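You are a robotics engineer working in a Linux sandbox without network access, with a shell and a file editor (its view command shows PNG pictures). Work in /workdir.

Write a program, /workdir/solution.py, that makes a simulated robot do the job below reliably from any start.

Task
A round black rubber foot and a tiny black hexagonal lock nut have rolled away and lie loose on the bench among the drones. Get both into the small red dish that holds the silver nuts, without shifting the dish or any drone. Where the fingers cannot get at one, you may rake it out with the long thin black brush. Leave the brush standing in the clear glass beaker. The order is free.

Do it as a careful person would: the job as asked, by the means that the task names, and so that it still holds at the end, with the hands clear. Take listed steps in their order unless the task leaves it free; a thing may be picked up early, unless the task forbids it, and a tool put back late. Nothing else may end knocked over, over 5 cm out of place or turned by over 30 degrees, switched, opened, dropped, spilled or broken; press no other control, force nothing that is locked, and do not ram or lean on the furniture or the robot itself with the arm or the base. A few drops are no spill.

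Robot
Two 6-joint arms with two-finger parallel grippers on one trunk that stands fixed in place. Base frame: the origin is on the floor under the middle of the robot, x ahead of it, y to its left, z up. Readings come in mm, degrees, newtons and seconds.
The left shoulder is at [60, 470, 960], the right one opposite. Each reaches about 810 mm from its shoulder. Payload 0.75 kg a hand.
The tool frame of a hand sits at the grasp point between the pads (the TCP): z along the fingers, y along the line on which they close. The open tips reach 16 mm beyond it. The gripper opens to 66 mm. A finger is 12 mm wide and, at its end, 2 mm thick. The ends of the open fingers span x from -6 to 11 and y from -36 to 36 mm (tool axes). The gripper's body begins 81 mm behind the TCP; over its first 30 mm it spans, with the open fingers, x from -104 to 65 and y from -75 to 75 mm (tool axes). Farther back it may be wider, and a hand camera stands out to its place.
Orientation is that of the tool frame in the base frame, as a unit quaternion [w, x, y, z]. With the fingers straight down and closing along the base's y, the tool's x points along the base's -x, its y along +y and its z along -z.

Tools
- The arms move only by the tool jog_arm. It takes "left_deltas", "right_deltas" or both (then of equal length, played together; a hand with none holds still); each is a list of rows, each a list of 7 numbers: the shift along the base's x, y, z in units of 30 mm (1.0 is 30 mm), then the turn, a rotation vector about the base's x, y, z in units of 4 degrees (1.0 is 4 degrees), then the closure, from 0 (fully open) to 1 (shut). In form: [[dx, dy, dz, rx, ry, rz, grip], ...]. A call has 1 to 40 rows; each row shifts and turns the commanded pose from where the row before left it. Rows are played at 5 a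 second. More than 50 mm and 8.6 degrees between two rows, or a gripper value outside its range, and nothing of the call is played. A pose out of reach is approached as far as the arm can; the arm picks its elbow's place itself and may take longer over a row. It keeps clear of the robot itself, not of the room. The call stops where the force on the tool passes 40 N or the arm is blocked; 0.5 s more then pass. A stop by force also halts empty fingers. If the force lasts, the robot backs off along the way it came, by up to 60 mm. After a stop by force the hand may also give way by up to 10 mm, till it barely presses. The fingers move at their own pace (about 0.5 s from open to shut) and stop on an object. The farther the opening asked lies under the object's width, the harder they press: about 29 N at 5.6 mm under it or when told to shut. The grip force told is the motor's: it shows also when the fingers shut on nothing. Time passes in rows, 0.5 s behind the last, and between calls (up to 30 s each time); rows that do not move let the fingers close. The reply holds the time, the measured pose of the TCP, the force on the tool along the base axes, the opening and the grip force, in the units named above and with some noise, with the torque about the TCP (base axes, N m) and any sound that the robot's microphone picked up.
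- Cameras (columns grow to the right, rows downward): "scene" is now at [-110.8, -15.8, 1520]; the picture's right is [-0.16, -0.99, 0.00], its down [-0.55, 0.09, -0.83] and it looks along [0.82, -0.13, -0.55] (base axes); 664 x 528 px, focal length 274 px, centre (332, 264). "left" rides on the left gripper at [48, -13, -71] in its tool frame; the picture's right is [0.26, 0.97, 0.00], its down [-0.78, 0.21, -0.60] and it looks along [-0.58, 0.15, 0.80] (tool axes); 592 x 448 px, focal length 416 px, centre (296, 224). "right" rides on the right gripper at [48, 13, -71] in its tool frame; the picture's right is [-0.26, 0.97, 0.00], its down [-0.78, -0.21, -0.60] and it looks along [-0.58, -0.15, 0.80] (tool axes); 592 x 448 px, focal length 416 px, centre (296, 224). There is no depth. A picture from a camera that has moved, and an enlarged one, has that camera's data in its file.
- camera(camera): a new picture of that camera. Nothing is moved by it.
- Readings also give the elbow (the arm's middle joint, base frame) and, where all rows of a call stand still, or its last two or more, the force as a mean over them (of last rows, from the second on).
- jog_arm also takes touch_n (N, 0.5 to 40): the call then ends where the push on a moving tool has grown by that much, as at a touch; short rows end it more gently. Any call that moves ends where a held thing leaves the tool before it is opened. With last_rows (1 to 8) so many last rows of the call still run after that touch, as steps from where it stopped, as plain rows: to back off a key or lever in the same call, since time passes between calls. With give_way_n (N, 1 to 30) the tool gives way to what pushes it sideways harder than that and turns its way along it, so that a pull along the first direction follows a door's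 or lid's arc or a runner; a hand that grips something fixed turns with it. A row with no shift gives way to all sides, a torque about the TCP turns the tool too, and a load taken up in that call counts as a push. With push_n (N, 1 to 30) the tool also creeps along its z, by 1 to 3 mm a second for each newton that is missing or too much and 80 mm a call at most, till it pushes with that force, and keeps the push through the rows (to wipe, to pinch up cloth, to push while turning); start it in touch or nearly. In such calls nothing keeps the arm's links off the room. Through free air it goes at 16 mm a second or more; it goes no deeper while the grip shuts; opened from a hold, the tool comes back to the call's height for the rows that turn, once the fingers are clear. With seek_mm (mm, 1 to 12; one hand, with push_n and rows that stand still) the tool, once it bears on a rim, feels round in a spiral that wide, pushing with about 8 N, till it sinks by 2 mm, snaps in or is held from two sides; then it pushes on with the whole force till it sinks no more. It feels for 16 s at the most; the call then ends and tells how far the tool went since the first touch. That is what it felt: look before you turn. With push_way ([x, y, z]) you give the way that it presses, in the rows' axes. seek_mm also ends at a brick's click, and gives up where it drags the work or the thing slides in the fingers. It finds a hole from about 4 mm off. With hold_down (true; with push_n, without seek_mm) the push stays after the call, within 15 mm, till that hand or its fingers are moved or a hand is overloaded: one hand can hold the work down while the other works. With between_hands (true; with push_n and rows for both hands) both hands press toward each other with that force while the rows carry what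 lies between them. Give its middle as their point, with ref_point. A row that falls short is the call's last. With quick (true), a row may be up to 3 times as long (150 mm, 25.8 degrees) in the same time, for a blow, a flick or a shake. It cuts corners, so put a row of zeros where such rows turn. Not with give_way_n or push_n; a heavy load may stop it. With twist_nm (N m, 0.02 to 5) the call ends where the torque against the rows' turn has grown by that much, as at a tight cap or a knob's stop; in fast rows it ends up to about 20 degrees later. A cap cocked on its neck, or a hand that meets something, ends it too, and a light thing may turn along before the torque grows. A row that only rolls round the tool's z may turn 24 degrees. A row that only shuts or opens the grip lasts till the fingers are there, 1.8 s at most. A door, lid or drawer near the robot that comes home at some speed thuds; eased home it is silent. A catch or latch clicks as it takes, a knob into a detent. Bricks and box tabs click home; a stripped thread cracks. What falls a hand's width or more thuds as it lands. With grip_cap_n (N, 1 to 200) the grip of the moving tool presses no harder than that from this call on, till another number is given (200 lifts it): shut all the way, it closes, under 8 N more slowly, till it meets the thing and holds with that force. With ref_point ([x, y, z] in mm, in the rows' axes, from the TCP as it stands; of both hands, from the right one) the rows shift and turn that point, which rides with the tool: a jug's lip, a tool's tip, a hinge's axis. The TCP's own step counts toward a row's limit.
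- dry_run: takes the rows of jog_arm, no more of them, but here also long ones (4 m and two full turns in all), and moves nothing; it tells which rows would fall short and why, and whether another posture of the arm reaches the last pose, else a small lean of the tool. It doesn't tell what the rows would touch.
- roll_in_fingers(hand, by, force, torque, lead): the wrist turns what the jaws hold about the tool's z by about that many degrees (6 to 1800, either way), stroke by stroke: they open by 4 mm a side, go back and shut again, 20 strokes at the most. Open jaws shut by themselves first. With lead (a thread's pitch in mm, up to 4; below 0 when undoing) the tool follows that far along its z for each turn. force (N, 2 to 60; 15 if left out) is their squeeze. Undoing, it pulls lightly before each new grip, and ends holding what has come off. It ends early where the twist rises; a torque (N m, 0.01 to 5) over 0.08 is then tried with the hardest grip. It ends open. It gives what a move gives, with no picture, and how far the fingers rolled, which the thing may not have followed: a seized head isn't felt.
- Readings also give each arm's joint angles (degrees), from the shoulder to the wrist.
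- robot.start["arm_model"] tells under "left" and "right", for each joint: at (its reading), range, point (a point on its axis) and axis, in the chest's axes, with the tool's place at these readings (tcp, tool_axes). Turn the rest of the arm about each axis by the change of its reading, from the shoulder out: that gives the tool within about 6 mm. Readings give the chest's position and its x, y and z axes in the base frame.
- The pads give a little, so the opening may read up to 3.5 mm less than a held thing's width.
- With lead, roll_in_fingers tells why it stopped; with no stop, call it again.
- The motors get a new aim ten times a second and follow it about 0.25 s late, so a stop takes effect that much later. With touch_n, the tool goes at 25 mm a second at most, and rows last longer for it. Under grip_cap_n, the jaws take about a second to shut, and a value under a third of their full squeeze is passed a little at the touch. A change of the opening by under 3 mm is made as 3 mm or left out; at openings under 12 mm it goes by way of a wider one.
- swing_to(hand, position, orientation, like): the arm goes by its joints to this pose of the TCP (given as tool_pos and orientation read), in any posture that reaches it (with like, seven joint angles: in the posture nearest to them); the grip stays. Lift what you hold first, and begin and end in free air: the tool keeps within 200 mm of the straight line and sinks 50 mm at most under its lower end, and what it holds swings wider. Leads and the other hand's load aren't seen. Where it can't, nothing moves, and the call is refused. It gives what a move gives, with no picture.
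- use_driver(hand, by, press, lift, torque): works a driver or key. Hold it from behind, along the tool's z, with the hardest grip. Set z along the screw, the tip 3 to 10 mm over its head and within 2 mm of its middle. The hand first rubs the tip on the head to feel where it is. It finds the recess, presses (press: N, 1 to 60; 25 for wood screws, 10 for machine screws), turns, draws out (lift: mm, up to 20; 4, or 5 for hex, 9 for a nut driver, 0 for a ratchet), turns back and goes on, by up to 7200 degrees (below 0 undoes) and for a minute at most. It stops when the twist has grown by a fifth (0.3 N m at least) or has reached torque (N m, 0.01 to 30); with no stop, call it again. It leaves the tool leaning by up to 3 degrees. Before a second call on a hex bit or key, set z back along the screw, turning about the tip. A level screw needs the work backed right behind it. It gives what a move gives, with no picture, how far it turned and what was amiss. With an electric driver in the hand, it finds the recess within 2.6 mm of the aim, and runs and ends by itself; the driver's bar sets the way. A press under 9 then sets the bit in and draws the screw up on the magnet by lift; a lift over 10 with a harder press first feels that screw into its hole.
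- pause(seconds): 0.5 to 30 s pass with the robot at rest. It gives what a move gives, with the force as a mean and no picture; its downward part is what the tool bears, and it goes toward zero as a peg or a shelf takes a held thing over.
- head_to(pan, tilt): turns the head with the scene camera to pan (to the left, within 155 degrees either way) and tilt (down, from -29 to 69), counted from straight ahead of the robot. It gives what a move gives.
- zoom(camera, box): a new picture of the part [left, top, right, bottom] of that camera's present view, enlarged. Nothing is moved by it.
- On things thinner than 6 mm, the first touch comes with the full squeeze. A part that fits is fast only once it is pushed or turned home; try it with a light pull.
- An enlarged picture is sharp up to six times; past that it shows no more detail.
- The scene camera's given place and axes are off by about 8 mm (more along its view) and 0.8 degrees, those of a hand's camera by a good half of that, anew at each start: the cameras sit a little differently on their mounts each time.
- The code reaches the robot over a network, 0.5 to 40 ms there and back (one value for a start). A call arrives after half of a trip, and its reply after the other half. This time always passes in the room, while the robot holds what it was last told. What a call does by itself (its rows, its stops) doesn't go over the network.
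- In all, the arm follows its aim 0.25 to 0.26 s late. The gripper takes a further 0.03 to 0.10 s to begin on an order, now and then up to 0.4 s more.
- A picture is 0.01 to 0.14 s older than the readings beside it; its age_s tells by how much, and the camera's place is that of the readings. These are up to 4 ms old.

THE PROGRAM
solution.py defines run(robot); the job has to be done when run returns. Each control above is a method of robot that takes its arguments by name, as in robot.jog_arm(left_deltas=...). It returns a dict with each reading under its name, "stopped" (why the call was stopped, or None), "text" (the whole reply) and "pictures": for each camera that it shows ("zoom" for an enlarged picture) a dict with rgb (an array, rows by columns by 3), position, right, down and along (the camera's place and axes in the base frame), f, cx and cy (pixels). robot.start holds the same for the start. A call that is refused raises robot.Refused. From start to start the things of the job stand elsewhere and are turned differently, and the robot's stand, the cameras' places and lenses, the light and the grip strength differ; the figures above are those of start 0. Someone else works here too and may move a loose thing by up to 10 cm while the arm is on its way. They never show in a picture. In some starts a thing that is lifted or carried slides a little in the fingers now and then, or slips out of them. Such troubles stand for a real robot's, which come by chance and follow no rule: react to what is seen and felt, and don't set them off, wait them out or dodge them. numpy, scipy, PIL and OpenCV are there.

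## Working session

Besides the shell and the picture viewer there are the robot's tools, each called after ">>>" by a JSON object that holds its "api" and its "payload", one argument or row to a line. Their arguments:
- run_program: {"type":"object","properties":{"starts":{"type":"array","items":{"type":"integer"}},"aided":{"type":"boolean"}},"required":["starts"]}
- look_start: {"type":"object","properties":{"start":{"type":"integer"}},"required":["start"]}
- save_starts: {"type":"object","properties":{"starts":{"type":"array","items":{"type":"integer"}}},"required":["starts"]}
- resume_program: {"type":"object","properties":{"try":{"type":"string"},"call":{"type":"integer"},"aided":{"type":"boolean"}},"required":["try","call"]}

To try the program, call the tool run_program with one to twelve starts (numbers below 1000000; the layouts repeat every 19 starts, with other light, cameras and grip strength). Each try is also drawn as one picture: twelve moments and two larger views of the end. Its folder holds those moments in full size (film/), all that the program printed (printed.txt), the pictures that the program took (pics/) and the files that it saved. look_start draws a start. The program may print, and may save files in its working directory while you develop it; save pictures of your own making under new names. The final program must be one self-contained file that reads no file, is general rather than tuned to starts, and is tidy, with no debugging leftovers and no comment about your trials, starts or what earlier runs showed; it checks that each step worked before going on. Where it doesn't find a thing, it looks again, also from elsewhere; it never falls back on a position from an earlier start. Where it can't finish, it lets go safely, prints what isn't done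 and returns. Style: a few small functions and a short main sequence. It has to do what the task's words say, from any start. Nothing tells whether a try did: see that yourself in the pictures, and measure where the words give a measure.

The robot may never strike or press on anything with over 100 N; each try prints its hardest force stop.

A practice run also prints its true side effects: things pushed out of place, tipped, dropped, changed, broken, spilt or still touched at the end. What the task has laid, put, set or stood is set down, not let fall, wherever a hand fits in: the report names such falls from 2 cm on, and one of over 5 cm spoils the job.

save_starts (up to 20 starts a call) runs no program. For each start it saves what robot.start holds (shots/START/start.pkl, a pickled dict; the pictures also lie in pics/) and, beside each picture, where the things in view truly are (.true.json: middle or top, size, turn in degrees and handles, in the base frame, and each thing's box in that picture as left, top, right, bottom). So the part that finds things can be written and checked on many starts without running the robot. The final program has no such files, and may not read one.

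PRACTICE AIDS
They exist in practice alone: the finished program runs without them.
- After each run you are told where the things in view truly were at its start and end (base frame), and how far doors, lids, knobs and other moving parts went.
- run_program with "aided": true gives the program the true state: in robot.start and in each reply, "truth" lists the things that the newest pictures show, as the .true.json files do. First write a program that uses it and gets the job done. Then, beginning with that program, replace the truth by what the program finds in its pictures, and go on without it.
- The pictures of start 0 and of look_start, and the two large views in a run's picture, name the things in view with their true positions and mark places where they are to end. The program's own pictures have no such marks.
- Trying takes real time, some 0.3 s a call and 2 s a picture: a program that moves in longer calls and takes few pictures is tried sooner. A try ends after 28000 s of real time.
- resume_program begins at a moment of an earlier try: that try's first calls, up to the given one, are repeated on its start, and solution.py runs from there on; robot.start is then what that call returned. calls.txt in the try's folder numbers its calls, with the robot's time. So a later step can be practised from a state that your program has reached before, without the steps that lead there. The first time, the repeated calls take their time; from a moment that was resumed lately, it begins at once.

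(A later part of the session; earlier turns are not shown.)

```bash
cd /workdir; cat dev/m_job.py
```

```text
# ---------------------------------------------------------------- planning


class Bench:
    """What the cameras have shown of the bench."""

    def __init__(self, robot):
        self.robot, self.misses, self.tried, self.free = robot, [], [], True
        self.lifted, self.released, self.placed = set(), set(), set()
        robot.head_to(pan=0, tilt=47)
        self.survey()
        others = ~self.view.bare
        for sight in sum(self.sights.values(), []):
            others &= self.view.away_from(sight.outline) > 3
        self.free = distance_to(others) > 1.5               # the pixels that the other things leave free

    def survey(self):
        """Look anew with the head camera; both hands are parked. A thing may have come to lie against another."""
        self.whole, self.view = head_view(self.robot)
        self.beaker, self.dish, self.contents, self.sights = None, None, [], {thing: [] for thing in THINGS}
        self.add("scene", self.whole, self.view)
        for thing in THINGS:
            if not self.shows(thing):
                self.sights[thing] += filter(self.untried, find(self.view, thing, among=self.free))

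    def add(self, camera, whole, view):
        """Take from this view what is not yet known; whole is the camera's picture that the view shows a part of."""
        for thing in THINGS:
            self.sights[thing] += filter(self.untried, find(view, thing))
        gone = {thing for thing in self.lifted if thing in self.released or not self.sights[thing]}
        if (beaker := find_beaker(view, [500, 150], 230, 400)) is not None:
            if brush_stands(view, beaker):
                self.placed |= gone & {BRUSH}
            if self.beaker is None:
                self.beaker = beaker
        if (dish := find_dish(view)) and dish.seen > 240:
            contents = dish_contents(close_up(self.robot, camera, whole, dish.middle, 150), dish)
            inside = {thing for thing, _ in contents}
            if FOOT in inside and NUT not in self.released:     # the foot's shadow can look like the nut
                inside.discard(NUT)
            self.placed |= gone & inside
            if self.dish is None:
                self.dish, self.contents = dish._replace(middle=view.slid(dish.middle, BENCH)), contents

    def untried(self, sight):
        """False where the same sight from the same viewpoint has led to nothing before."""
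        return all(np.linalg.norm(sight.place - miss.place) > 8 or np.linalg.norm(sight.view.eye - miss.view.eye) > 30
                   for miss in self.misses)

    def repeats(self, place, rot):
        """A cost for coming to a place at much the same turn of the hand as in earlier goes."""
        return sum(5 for there, was in self.tried
                   if np.linalg.norm(place - there) < 15 and np.linalg.norm(rot - was) < 0.4)

    def shows(self, thing):
        """Whether the thing is at its goal, or both it and its goal are in sight."""
        goal = self.beaker if thing is BRUSH else self.dish
        return thing in self.placed or bool(self.sights[thing]) and goal is not None

    def search(self, hands, thing):
        """Look from above with the hands' cameras till the thing and its goal are known."""
        for hand in hands:
            places = [np.array([x, y * np.sign(hand.shoulder[1]), BENCH]) for x, y in LOOKOUTS]
            for place in ([self.dish.middle] if self.dish else []) + places:
                view = hand.look_down_at(place)
                self.add(hand.side, view, view)
                if self.shows(thing):
                    return hand.park()
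            hand.park()
        self.misses = []
        raise Trouble(f"the {thing.name} or its goal is nowhere in sight")

    def obstacles(self, view, place, outline=None):
        """Points on the beaker and on what else stands round this place."""
        points = [clutter(view, place, outline)]
        if self.beaker is not None:
            top = 80 if BRUSH in self.placed else 1
            points += [circle(BEAKER_RADIUS + 3) + self.beaker + up * UP for up in range(-90, top, 6)]
        return KDTree(np.vstack(points))


def grasp_pose(thing, place, rot):
    """Where the TCP belongs so that the ends of the pads lie on the thing."""
    tilt = tilt_of(rot)
    ahead = {NUT: tilt ** 2 / 125 + 0.5, FOOT: tilt / 5, BRUSH: NECK}[thing]        # tilted pads bear on their heels
    pos = place - rot @ [2.5, 0, 12 if thing is FOOT else 14] + ahead * turn("z", heading_of(rot))[:, 0]
    return np.r_[pos[:2], place[2] + thing.hover - (finger_points(thing.opening) @ rot[2]).min()]


def first_look(thing, place, rot):
    """A pose on the way in to a grasp, looking down steeply, where the fingers are still higher than the beaker."""
    rot = rot @ turn("y", 15 if thing is BRUSH else 0)
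    pos, way = grasp_pose(thing, place, rot), rot @ BACK
    return pos + way * max(130, (RIM + 45 - pos[2]) / way[2]), rot


def upright(rot, heading):
    """The turn of a hand that took the lying brush at rot, once the brush's end points down."""
    return turn("ZY", [heading + 180, 90]) @ turn("z", -heading_of(rot)) @ rot


def crowding(obstacles, pos, rot, opening):
    """A cost for the room that the hand lacks on its way in to this pose; the last millimetres count threefold."""
    points = hand_points(opening) @ rot.T + pos
    way = [points + back * rot @ BACK for back in (0, 15, 30, 45, 70, 100)]
    room = min(obstacles.query(way, distance_upper_bound=20)[0].min(), 20)
    return 20 - room + 2 * max(0, 6 - room)


def cheapest(plans, complaint):
    """Of plans that each begin with their cost, the best one."""
    if not plans:
        raise Missing(complaint)
    return min(plans, key=lambda plan: plan[0])[1:]


def plan_lump(hands, bench, thing, sight):
    """The hand and turn that take the nut or the foot steeply and with room, and from which the dish is reached."""
    place, obstacles, plans = sight.place, bench.obstacles(sight.view, sight.place, sight.outline), []
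    for hand, tilt in product(hands, range(0, 46, 5)):
        outward = bearing(bench.dish.middle - hand.shoulder)
        poses = [(bench.dish.middle + 30 * UP, tool_rot(outward, tilt + more)) for more in range(0, thing.roll + 1, 5)]
        strains = [hand.strain(*pose) for pose in poses if hand.margin(*pose) > 5]
        for swing in range(-90, 91, 10) if strains else []:
            rot = tool_rot(bearing(place - hand.shoulder) + swing, tilt)
            pos = grasp_pose(thing, place, rot)
            if min(hand.margin(pos, rot), hand.margin(*first_look(thing, place, rot))) > 4:
                cost = crowding(obstacles, pos, rot, thing.opening) + abs(swing) / 20 + tilt / 3
                plans.append((cost + hand.strain(pos, rot) + min(strains) / 2 + bench.repeats(place, rot), hand, rot))
    return cheapest(plans, f"no hand reaches both the {thing.name} and the dish")


def plan_twist(hand, bench, sight, rot):
    """The roomier of the two turns of the hand that bring the pads from the nut's corners to its flats."""
    obstacles, plans = bench.obstacles(sight.view, sight.place, sight.outline), []
    for twisted in turn("z", -25) @ rot, turn("z", 25) @ rot:
        pos = grasp_pose(NUT, sight.place, twisted)
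        if hand.margin(pos, twisted) > 2:
            plans.append((crowding(obstacles, pos, twisted, 24), twisted))
    return cheapest(plans, "the hand cannot turn to the lock nut's flats")[0]


def free_spots(bench, thing):
    """The roomiest spots in the dish's frame, and the room there; the nut leaves the best one to the foot."""
    spots = grid([0, 0], 26, 20, 0).reshape(-1, 3)
    room = (DISH_CORE + 8.5 - abs(spots))[:, :2].min(axis=1)
    for other, spot in bench.contents:
        room = np.minimum(room, np.linalg.norm(spots - spot, axis=1) - other.width / 2)
    if thing is NUT and FOOT not in bench.placed:
        room = np.minimum(room, np.linalg.norm(spots - spots[room.argmax()], axis=1) - FOOT.width / 2 - 1)
    best = np.argsort(-room)[:1 if thing is FOOT else 150]
    return spots[best], room[best] - thing.width / 2


def plan_spot(hand, bench, shift):
    """The spot in the dish's frame and the turn of the hand that keep clear of what lies in and around the dish."""
    (thing, _, picked, base), dish, plans = hand.load, bench.dish, []
    spots, room = free_spots(bench, thing)
    inside = KDTree(np.vstack([dish_wall()] + [circle(other.width / 2 - 1, 18) + spot + up * UP for other, spot
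                                               in bench.contents for up in range(4, other.height + 3, 3)]))
    around = bench.obstacles(bench.view, dish.middle)
    for more, swing in product(range(0, thing.roll + 21, 5), range(-60, 61, 5)):
        rot = tool_rot(bearing(dish.middle - hand.shoulder) + swing, tilt_of(picked) + more)
        fingers = (finger_points(hand.opening + 6) - base) @ rot.T @ dish.rot
        clear = inside.query(spots[:, None] + 2 * UP + fingers, distance_upper_bound=9)[0].min(axis=1)
        score = np.minimum(clear, 8) + 2 * np.minimum(room, 6)
        pos = dish.middle + dish.rot @ spots[score.argmax()] - rot @ base
        if hand.margin(pos + shift + 30 * UP, rot) > 3:
            cost = crowding(around, pos, rot, hand.opening) / 2 + abs(swing) / 30 + more * thing.width / 60
            plans.append((cost + hand.strain(pos + shift, rot) - score.max(), spots[score.argmax()], rot))
    return cheapest(plans, "the dish is out of reach")


def plan_brush(hands, bench, sight):
    """The hand and turn that take the brush next to its head, and the heading at which it goes into the beaker."""
    place, obstacles, plans = sight.place, bench.obstacles(sight.view, sight.place, sight.outline), []
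    for hand, tilt, lean in product(hands, (20, 25, 30, 35), (0, -8, 8, -16, 16)):
        rot = turn("ZXY", [sight.heading, lean, 180 - tilt])
        pos = grasp_pose(BRUSH, place, rot)
        poses = first_look(BRUSH, place, rot), (pos, rot), (pos + BRUSH.lift * UP, rot)
        if min(hand.margin(*pose) for pose in poses) < 3:
            continue
        cost = crowding(obstacles, pos, rot, BRUSH.opening) + hand.strain(pos, rot)
        cost += abs(tilt - 30) / 5 + abs(lean) / 3 + bench.repeats(place, rot)
        for swing in range(-80, 81, 10):
            inward = bearing(bench.beaker - hand.shoulder) + swing
            low, high = ((bench.beaker + up * UP, upright(rot, inward)) for up in (10, 130))
            if min(hand.margin(*low), hand.margin(*high)) > 5:
                hides = max(0, 50 - abs(inward - bearing(bench.beaker - bench.view.eye)))
                plans.append((cost + hand.strain(*high) + abs(swing) / 20 + hides / 5, hand, rot, inward))
    return cheapest(plans, "no hand reaches both the brush and the beaker")


# ---------------------------------------------------------------- the steps


def sight_near(view, thing, place, within):
    """The likeliest sight of the thing near this place in a picture of the hand's camera, or None."""
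    return next((sight for sight in find(view, thing, slack=45) if np.linalg.norm(sight.place - place) < within), None)


def locate(view, thing, place):
    """The thing's place in the first picture that the hand's camera takes of it."""
    if sight := sight_near(view, thing, place, 60):
        return sight.place
    for within in () if thing is BRUSH else (18, 35):       # its edges also show where it touches a neighbour
        base, score = match_lump(view, thing, place, within)
        hull = lump_hull(view, thing, base)
        if score - wire_at(view, hull) > 0.55 and view.black[view.filled(hull)].mean() > thing.black:
            return base
    raise Missing(f"the {thing.name} is not where it was seen")


def track(view, thing, place, rot):
    """The thing's place from close by, and the hand's turn, which is set along the brush."""
    sight = sight_near(view, thing, place, 30)
    if thing is not BRUSH:                                  # its edges also show where it merges with a shadow
        start = view.slid(sight.place, place[2]) if sight else place
        place, score = match_lump(view, thing, start, 4 + 0.6 * thing.width, penalty=0)
        if score > 0.45:
            return place, rot
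    elif sight:
        return sight.place, turn("z", sight.heading - heading_of(rot)) @ rot
    raise Trouble(f"the {thing.name} is no longer before the fingers")


def close_in(hand, thing, place, rot):
    """Come down round the thing by sight till the fingers feel the bench. Gives its place and the hand's turn."""
    pos, steep = first_look(thing, place, rot)
    hand.travel(np.r_[pos[:2], max(pos[2], RIM + 100)], steep)
    hand.line(pos, steep, 25)
    view = hand.look_past_fingers()
    place, rot = track(view, thing, locate(view, thing, place), rot)
    hand.grip = 1 - thing.opening / FULL_OPEN
    hand.line(grasp_pose(thing, place, rot) + 45 * rot @ BACK, rot)
    view = hand.look_past_fingers()
    place, rot = track(view, thing, place, rot)
    hand.lower_to(grasp_pose(thing, place, rot) + (8 - thing.hover) * UP, rot)
    hand.touch_down()
    if abs(hand.tip_height() - BENCH) > 16:
        raise Trouble("the fingers met something other than the bench")
    return view.slid(place, hand.tip_height()), rot


def centre(hand, thing, place, rot):
    """Set the open fingers evenly round the thing, just off the bench. Gives its place."""
    for moves in range(TRIES + 1):
        if thing is not BRUSH:
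            place, _ = track(hand.look(), thing, place, rot)
        pos = grasp_pose(thing, place, rot)
        if moves == TRIES or moves and np.linalg.norm(pos - hand.pos) < 1 + thing.width / 10:
            return place
        hand.line(hand.pos + 8 * UP, rot, 4, free=False)
        hand.lower_to(pos, rot)


def pick(hand, bench, thing, sight, rot):
    """Grip the thing and lift it. Gives how far from the place of the sight the arm found it."""
    bench.tried.append((sight.place, rot))
    found, rot = close_in(hand, thing, sight.place, rot)
    found = centre(hand, thing, found, rot)
    hand.grasp(thing)
    if thing is NUT and hand.opening > ACROSS_FLATS:        # held by two corners, it would snap round and fall
        hand.let_go(14)
        rot = plan_twist(hand, bench, sight, rot)
        found = centre(hand, thing, found, rot)
        hand.grasp(thing)
    hand.load = Load(thing, hand.pos, hand.rot, (found - hand.pos) @ hand.rot * [1, 0, 1])
    hand.line(hand.pos + thing.lift * UP, rot)
    hand.check_hold()
    bench.lifted.add(thing)
    return found - sight.place


def sight_dish(hand, pos, rot, middle, yaw, within):
    """The dish's middle as the hand's camera shows it from pos or, failing that, from beside pos."""
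    for aside in 0, 25, -25:
        hand.line(pos + aside * rot[:, 1], rot, 20)
        hand.check_hold()
        dish = fit_dish(hand.look(), middle, yaw)
        if dish.seen > 100 and np.linalg.norm(dish.middle - middle) < within:
            held = hand.pos + hand.rot @ hand.load.base
            return held + (dish.middle - held) @ dish.rot @ turn("z", -yaw)     # a turned dish means a turned hand
    raise Trouble("the dish is not where it was seen")


def put_in_dish(hand, bench, shift):
    """Carry the held thing to a free spot, aim by the dish's outline and set it down."""
    spot, rot = plan_spot(hand, bench, shift)
    middle, yaw = bench.dish.middle + shift, bearing(bench.dish.rot[:, 0])
    rise = max(5, SPARE.height + 5 - hand.load.thing.hover)     # a fingertip on a silver nut would drag the dish
    offset = turn("z", yaw) @ spot + rise * UP - rot @ hand.load.base
    for height, within in (75, 55), (42, 15):
        back = 30 * rot[:, 0] + (height - 30 * rot[2, 0]) / rot[2, 2] * rot[:, 2]
        middle = sight_dish(hand, middle + offset + back, rot, middle, yaw, within)
    hand.line(middle + offset + 36 * UP, rot, 12)
    hand.check_hold()
    hand.lower_to(middle + offset, rot)
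    hand.let_go(5 + hand.load.thing.width / 8)
    hand.line(hand.pos + 40 * UP, rot, 8)


def aim_brush(hand, bench, tip, rot, shift):
    """Steer the brush's end (tip, in the tool frame) by the head camera. Gives the rim's middle as the arm reckons."""
    beaker, offset = bench.beaker, 25 * UP + clear_sight(bench.view, bench.beaker + 25 * UP)
    hand.travel(beaker + offset + shift + 10 * UP - rot @ tip, rot)
    for _ in range(TRIES + 1):
        hand.line(beaker + offset + shift - rot @ tip, rot)
        hand.check_hold()
        end, view = hand.pos + hand.rot @ tip, close_up(hand.robot, "scene", bench.whole, beaker, 190)
        beaker, seen = find_beaker(view, beaker, 120, 120), brush_end(view, bench.view, end - shift)
        if beaker is None or seen is None:
            break
        shift = end - seen
        if np.linalg.norm((beaker + offset - seen)[:2]) < 8:
            return beaker + shift
    raise Trouble("the brush cannot be aimed at the beaker")


def put_in_beaker(hand, bench, inward, shift):
    """Turn the brush upright, lower it to the beaker's floor and lean it toward the rim before letting go."""
    _, _, picked, base = hand.load
    tip = base + (HANDLE * turn("z", heading_of(picked))[:, 0] + 6 * UP) @ picked * [1, 0, 1]
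    rot = upright(picked, inward)
    mouth = aim_brush(hand, bench, tip, rot, shift)
    for up in 25, BENCH + 17 - RIM:
        hand.line(mouth + up * UP - rot @ tip, rot, 10)
    hand.touch_down()
    rot = turn("ZYZ", [inward, 12, -inward]) @ rot
    hand.line(hand.pos + hand.rot @ tip - rot @ tip, rot, 4, free=False)
    hand.let_go(16)
    hand.line(hand.pos - 60 * rot[:, 2], rot, 10)


def bring(hands, bench, thing):
    """One go at bringing the thing to its goal."""
    if not bench.shows(thing):
        bench.search(hands if thing is BRUSH else hands[::-1], thing)
    if thing in bench.placed:
        return
    sight = bench.sights[thing][0]
    try:
        if thing is BRUSH:
            hand, rot, inward = plan_brush(hands, bench, sight)
        else:
            hand, rot = plan_lump(hands, bench, thing, sight)
        shift = pick(hand, bench, thing, sight, rot)
        if thing is BRUSH:
            put_in_beaker(hand, bench, inward, shift)
        else:
            put_in_dish(hand, bench, shift)
        bench.released.add(thing)
    except Missing:
        bench.misses.append(sight)
        raise


def run(robot):
    hands = [Hand(robot, side) for side in ("left", "right")]
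    for hand in hands:
        hand.park()
    bench = Bench(robot)
    for _, thing, _ in product(range(ROUNDS), THINGS, range(TRIES)):
        if thing in bench.placed:
            continue
        try:
            bring(hands, bench, thing)
        except (Trouble, robot.Refused) as trouble:
            print("Trouble:", trouble)
        if not all([hand.withdraw() for hand in hands]):
            break
        bench.survey()
    undone = [thing.name for thing in THINGS if thing not in bench.placed]
    print("Not done: " + ", ".join(undone) if undone else "All done.")
```

```bash
cd /workdir; mkdir -p dev/bak44 && cp dev/m_*.py dev/bak44/; cat dev/m_head.py dev/m_see.py dev/m_arm.py dev/m_job.py > solution.py; python -m py_compile solution.py && awk 'length>120' solution.py | wc -l; wc -l solution.py; grep -n -i "truth\|open(\|imwrite\|imread" solution.py; cat dev/spy.py
```

```text
0
1028 solution.py

# ---------------- development only ----------------
import pickle as _pickle, time as _time, traceback as _tb
class Spy:
    def __init__(s, robot):
        s._r = robot; s.start = robot.start; s.Refused = robot.Refused; s.log = [('start', {}, robot.start)]; s.truth = {}; s._t(robot.start); s.last=robot.start
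    def _t(s, r):
        for t in r.get('truth') or []:
            s.truth[t['name']] = t
    def __getattr__(s, name):
        f = getattr(s._r, name)
        def call(**kw):
            r = f(**kw); s._t(r); s.log.append((name, kw, r))
            if 'clock' in r: s.last=r
            return r
        return call
    def dump(s): _pickle.dump(s.log, open('log.pkl', 'wb'))
def dbg(*a): print('[%d %.0f]'%(len(_spy.log)-1,_spy.last['clock']),*[str(x).replace('array','').replace('np.float64','') for x in a])
def _truth(name, found):
    t=_spy.truth.get({'brush':'flux brush'}.get(name,name))
    return t and ('true',t['centre'],t['tilt'],(found-t['centre']))
def _in_dish(name):
    t,d=_spy.truth.get(name),_spy.truth.get('nut dish')
    if t and d:
        p=(np.array(t['centre'])-d['centre'])@turn('z',d['yaw']); return 'err',min((p*s-_S['spot'] for s in (1,-1)),key=lambda e:np.linalg.norm(e[:2]))[:2],'z',t['foot_top_z'][0],'tilt',t['tilt'],'dish',d['centre'][:2]
def _end():
    t,b=_spy.truth.get('flux brush'),_spy.truth.get('lab beaker')
    return t and b and ('brush-beaker',np.array(t['centre'])-b['centre'],t['foot_top_z'],'tilt',t['tilt'],'beaker',b['centre'],b['tilt'])
_S={}
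def _after(owner,name):
    def deco(note):
        f=owner[name] if isinstance(owner,dict) else getattr(owner,name)
        def g(*a,**k):
            r=f(*a,**k)
            try: note(r,*a,**k)
            except Exception: print('spy',_tb.format_exc())
            return r
        if isinstance(owner,dict): owner[name]=g
        else: setattr(owner,name,g)
    return deco
_G=globals()
def _hr(hand,rot,place): return hand.side,'tilt',round(tilt_of(rot)),'swing',round((heading_of(rot)-bearing(place-hand.shoulder)+180)%360-180),'elbow',round(hand.ik(place+10*UP,rot)[2])
@_after(Bench,'add')
def _(r,b,cam,*a): dbg('bench',cam,'beaker',b.beaker,'dish',b.dish and (b.dish.middle[:2],round(b.dish.seen)),'sights',[[s.place[:2].round().tolist() for s in v] for v in b.sights.values()],'placed',[t.name[0] for t in b.placed])
@_after(_G,'dish_contents')
def _(r,*a): dbg('contents',*[t.name[0]+'(%d,%d)'%tuple(s[:2]) for t,s in r])
@_after(_G,'cheapest')
def _(r,plans,c): _S['cost']=round(min(p[0] for p in plans),1)
@_after(_G,'plan_lump')
def _(r,hands,b,t,s): dbg('plan',t.name,_S['cost'],*_hr(*r,s.place))
@_after(_G,'plan_brush')
def _(r,hands,b,s): dbg('plan brush',_S['cost'],*_hr(*r[:2],s.place),'inward',round(r[2]))
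@_after(_G,'plan_spot')
def _(r,h,b,s): _S['spot']=r[0];dbg('spot',r[0],_S['cost'],*_hr(h,r[1],b.dish.middle))
@_after(_G,'match_lump')
def _(r,*a,**k): _S['score']=round(100*r[1])
@_after(_G,'track')
def _(r,v,t,p,rot): dbg('track',r[0]-p,_S['score'] if t is not BRUSH else round(heading_of(r[1])-heading_of(rot),1))
@_after(_G,'locate')
def _(r,v,t,p): dbg('locate',t.name,r-p,_truth(t.name,r))
@_after(Hand,'look')
def _(r,h):
    if h.load is None: dbg('mount',h.mounts.reshape(-1,3)[h.evidence.argmax()])
@_after(Arm,'touch_down')
def _(r,h): dbg('touch',round(h.tip_height(),1),_spy.last[h.side+'_wrist_force'],_end() if h.load and h.load.thing is BRUSH else '')
@_after(_G,'centre')
def _(r,h,t,p,rot): dbg('centred',round(r[2],1),(grasp_pose(t,r,rot)-h.pos)@turn('z',heading_of(rot)))
@_after(Hand,'grasp')
def _(r,h,t): dbg('grasped',t.name,h.opening,_spy.last[h.side+'_finger_force'])
@_after(_G,'plan_twist')
def _(r,h,b,s,rot): dbg('twist',round(heading_of(r)-heading_of(rot)),_S['cost'])
@_after(_G,'pick')
def _(r,h,b,t,*a): dbg('lifted',t.name,h.opening,'base',h.load.base,'shift',r)
@_after(_G,'fit_dish')
def _(r,v,m,yaw):
    if _S.get('held'): dbg('dish',r.middle-m,'twist',Rotation.from_matrix(r.rot@turn('z',-yaw)).as_rotvec(degrees=True),'seen',round(r.seen),_truth('nut dish',r.middle))
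_sd=sight_dish
def sight_dish(*a):
    _S['held']=1
    try: return _sd(*a)
    finally: _S['held']=0
_lg=Hand.let_go
def _let_go(h,w):
    t=h.load and h.load.thing
    if t: dbg('letting go',t.name,h.opening,_end() if t is BRUSH else 'spot' in _S and _in_dish(t.name));_S['thing']=t
    _lg(h,w)
Hand.let_go=_let_go
@_after(_G,'put_in_dish')
def _(r,*a): dbg('left',_S['thing'].name,_in_dish(_S['thing'].name))
@_after(_G,'brush_end')
def _(r,v,b,e): dbg('end',r,'expected',e,_end())
@_after(_G,'put_in_beaker')
def _(r,*a): dbg('released',_end())
_run = run
def run(robot):
    np.set_printoptions(suppress=True, precision=1, linewidth=200)
    global _spy
    _spy = spy = Spy(robot)
    import sys
    out=sys.stdout; sys.stdout=open('dev.txt','w')
    try: _run(spy)
    except Exception: print(_tb.format_exc())
    finally:
        spy.dump(); sys.stdout.close(); sys.stdout=out
```

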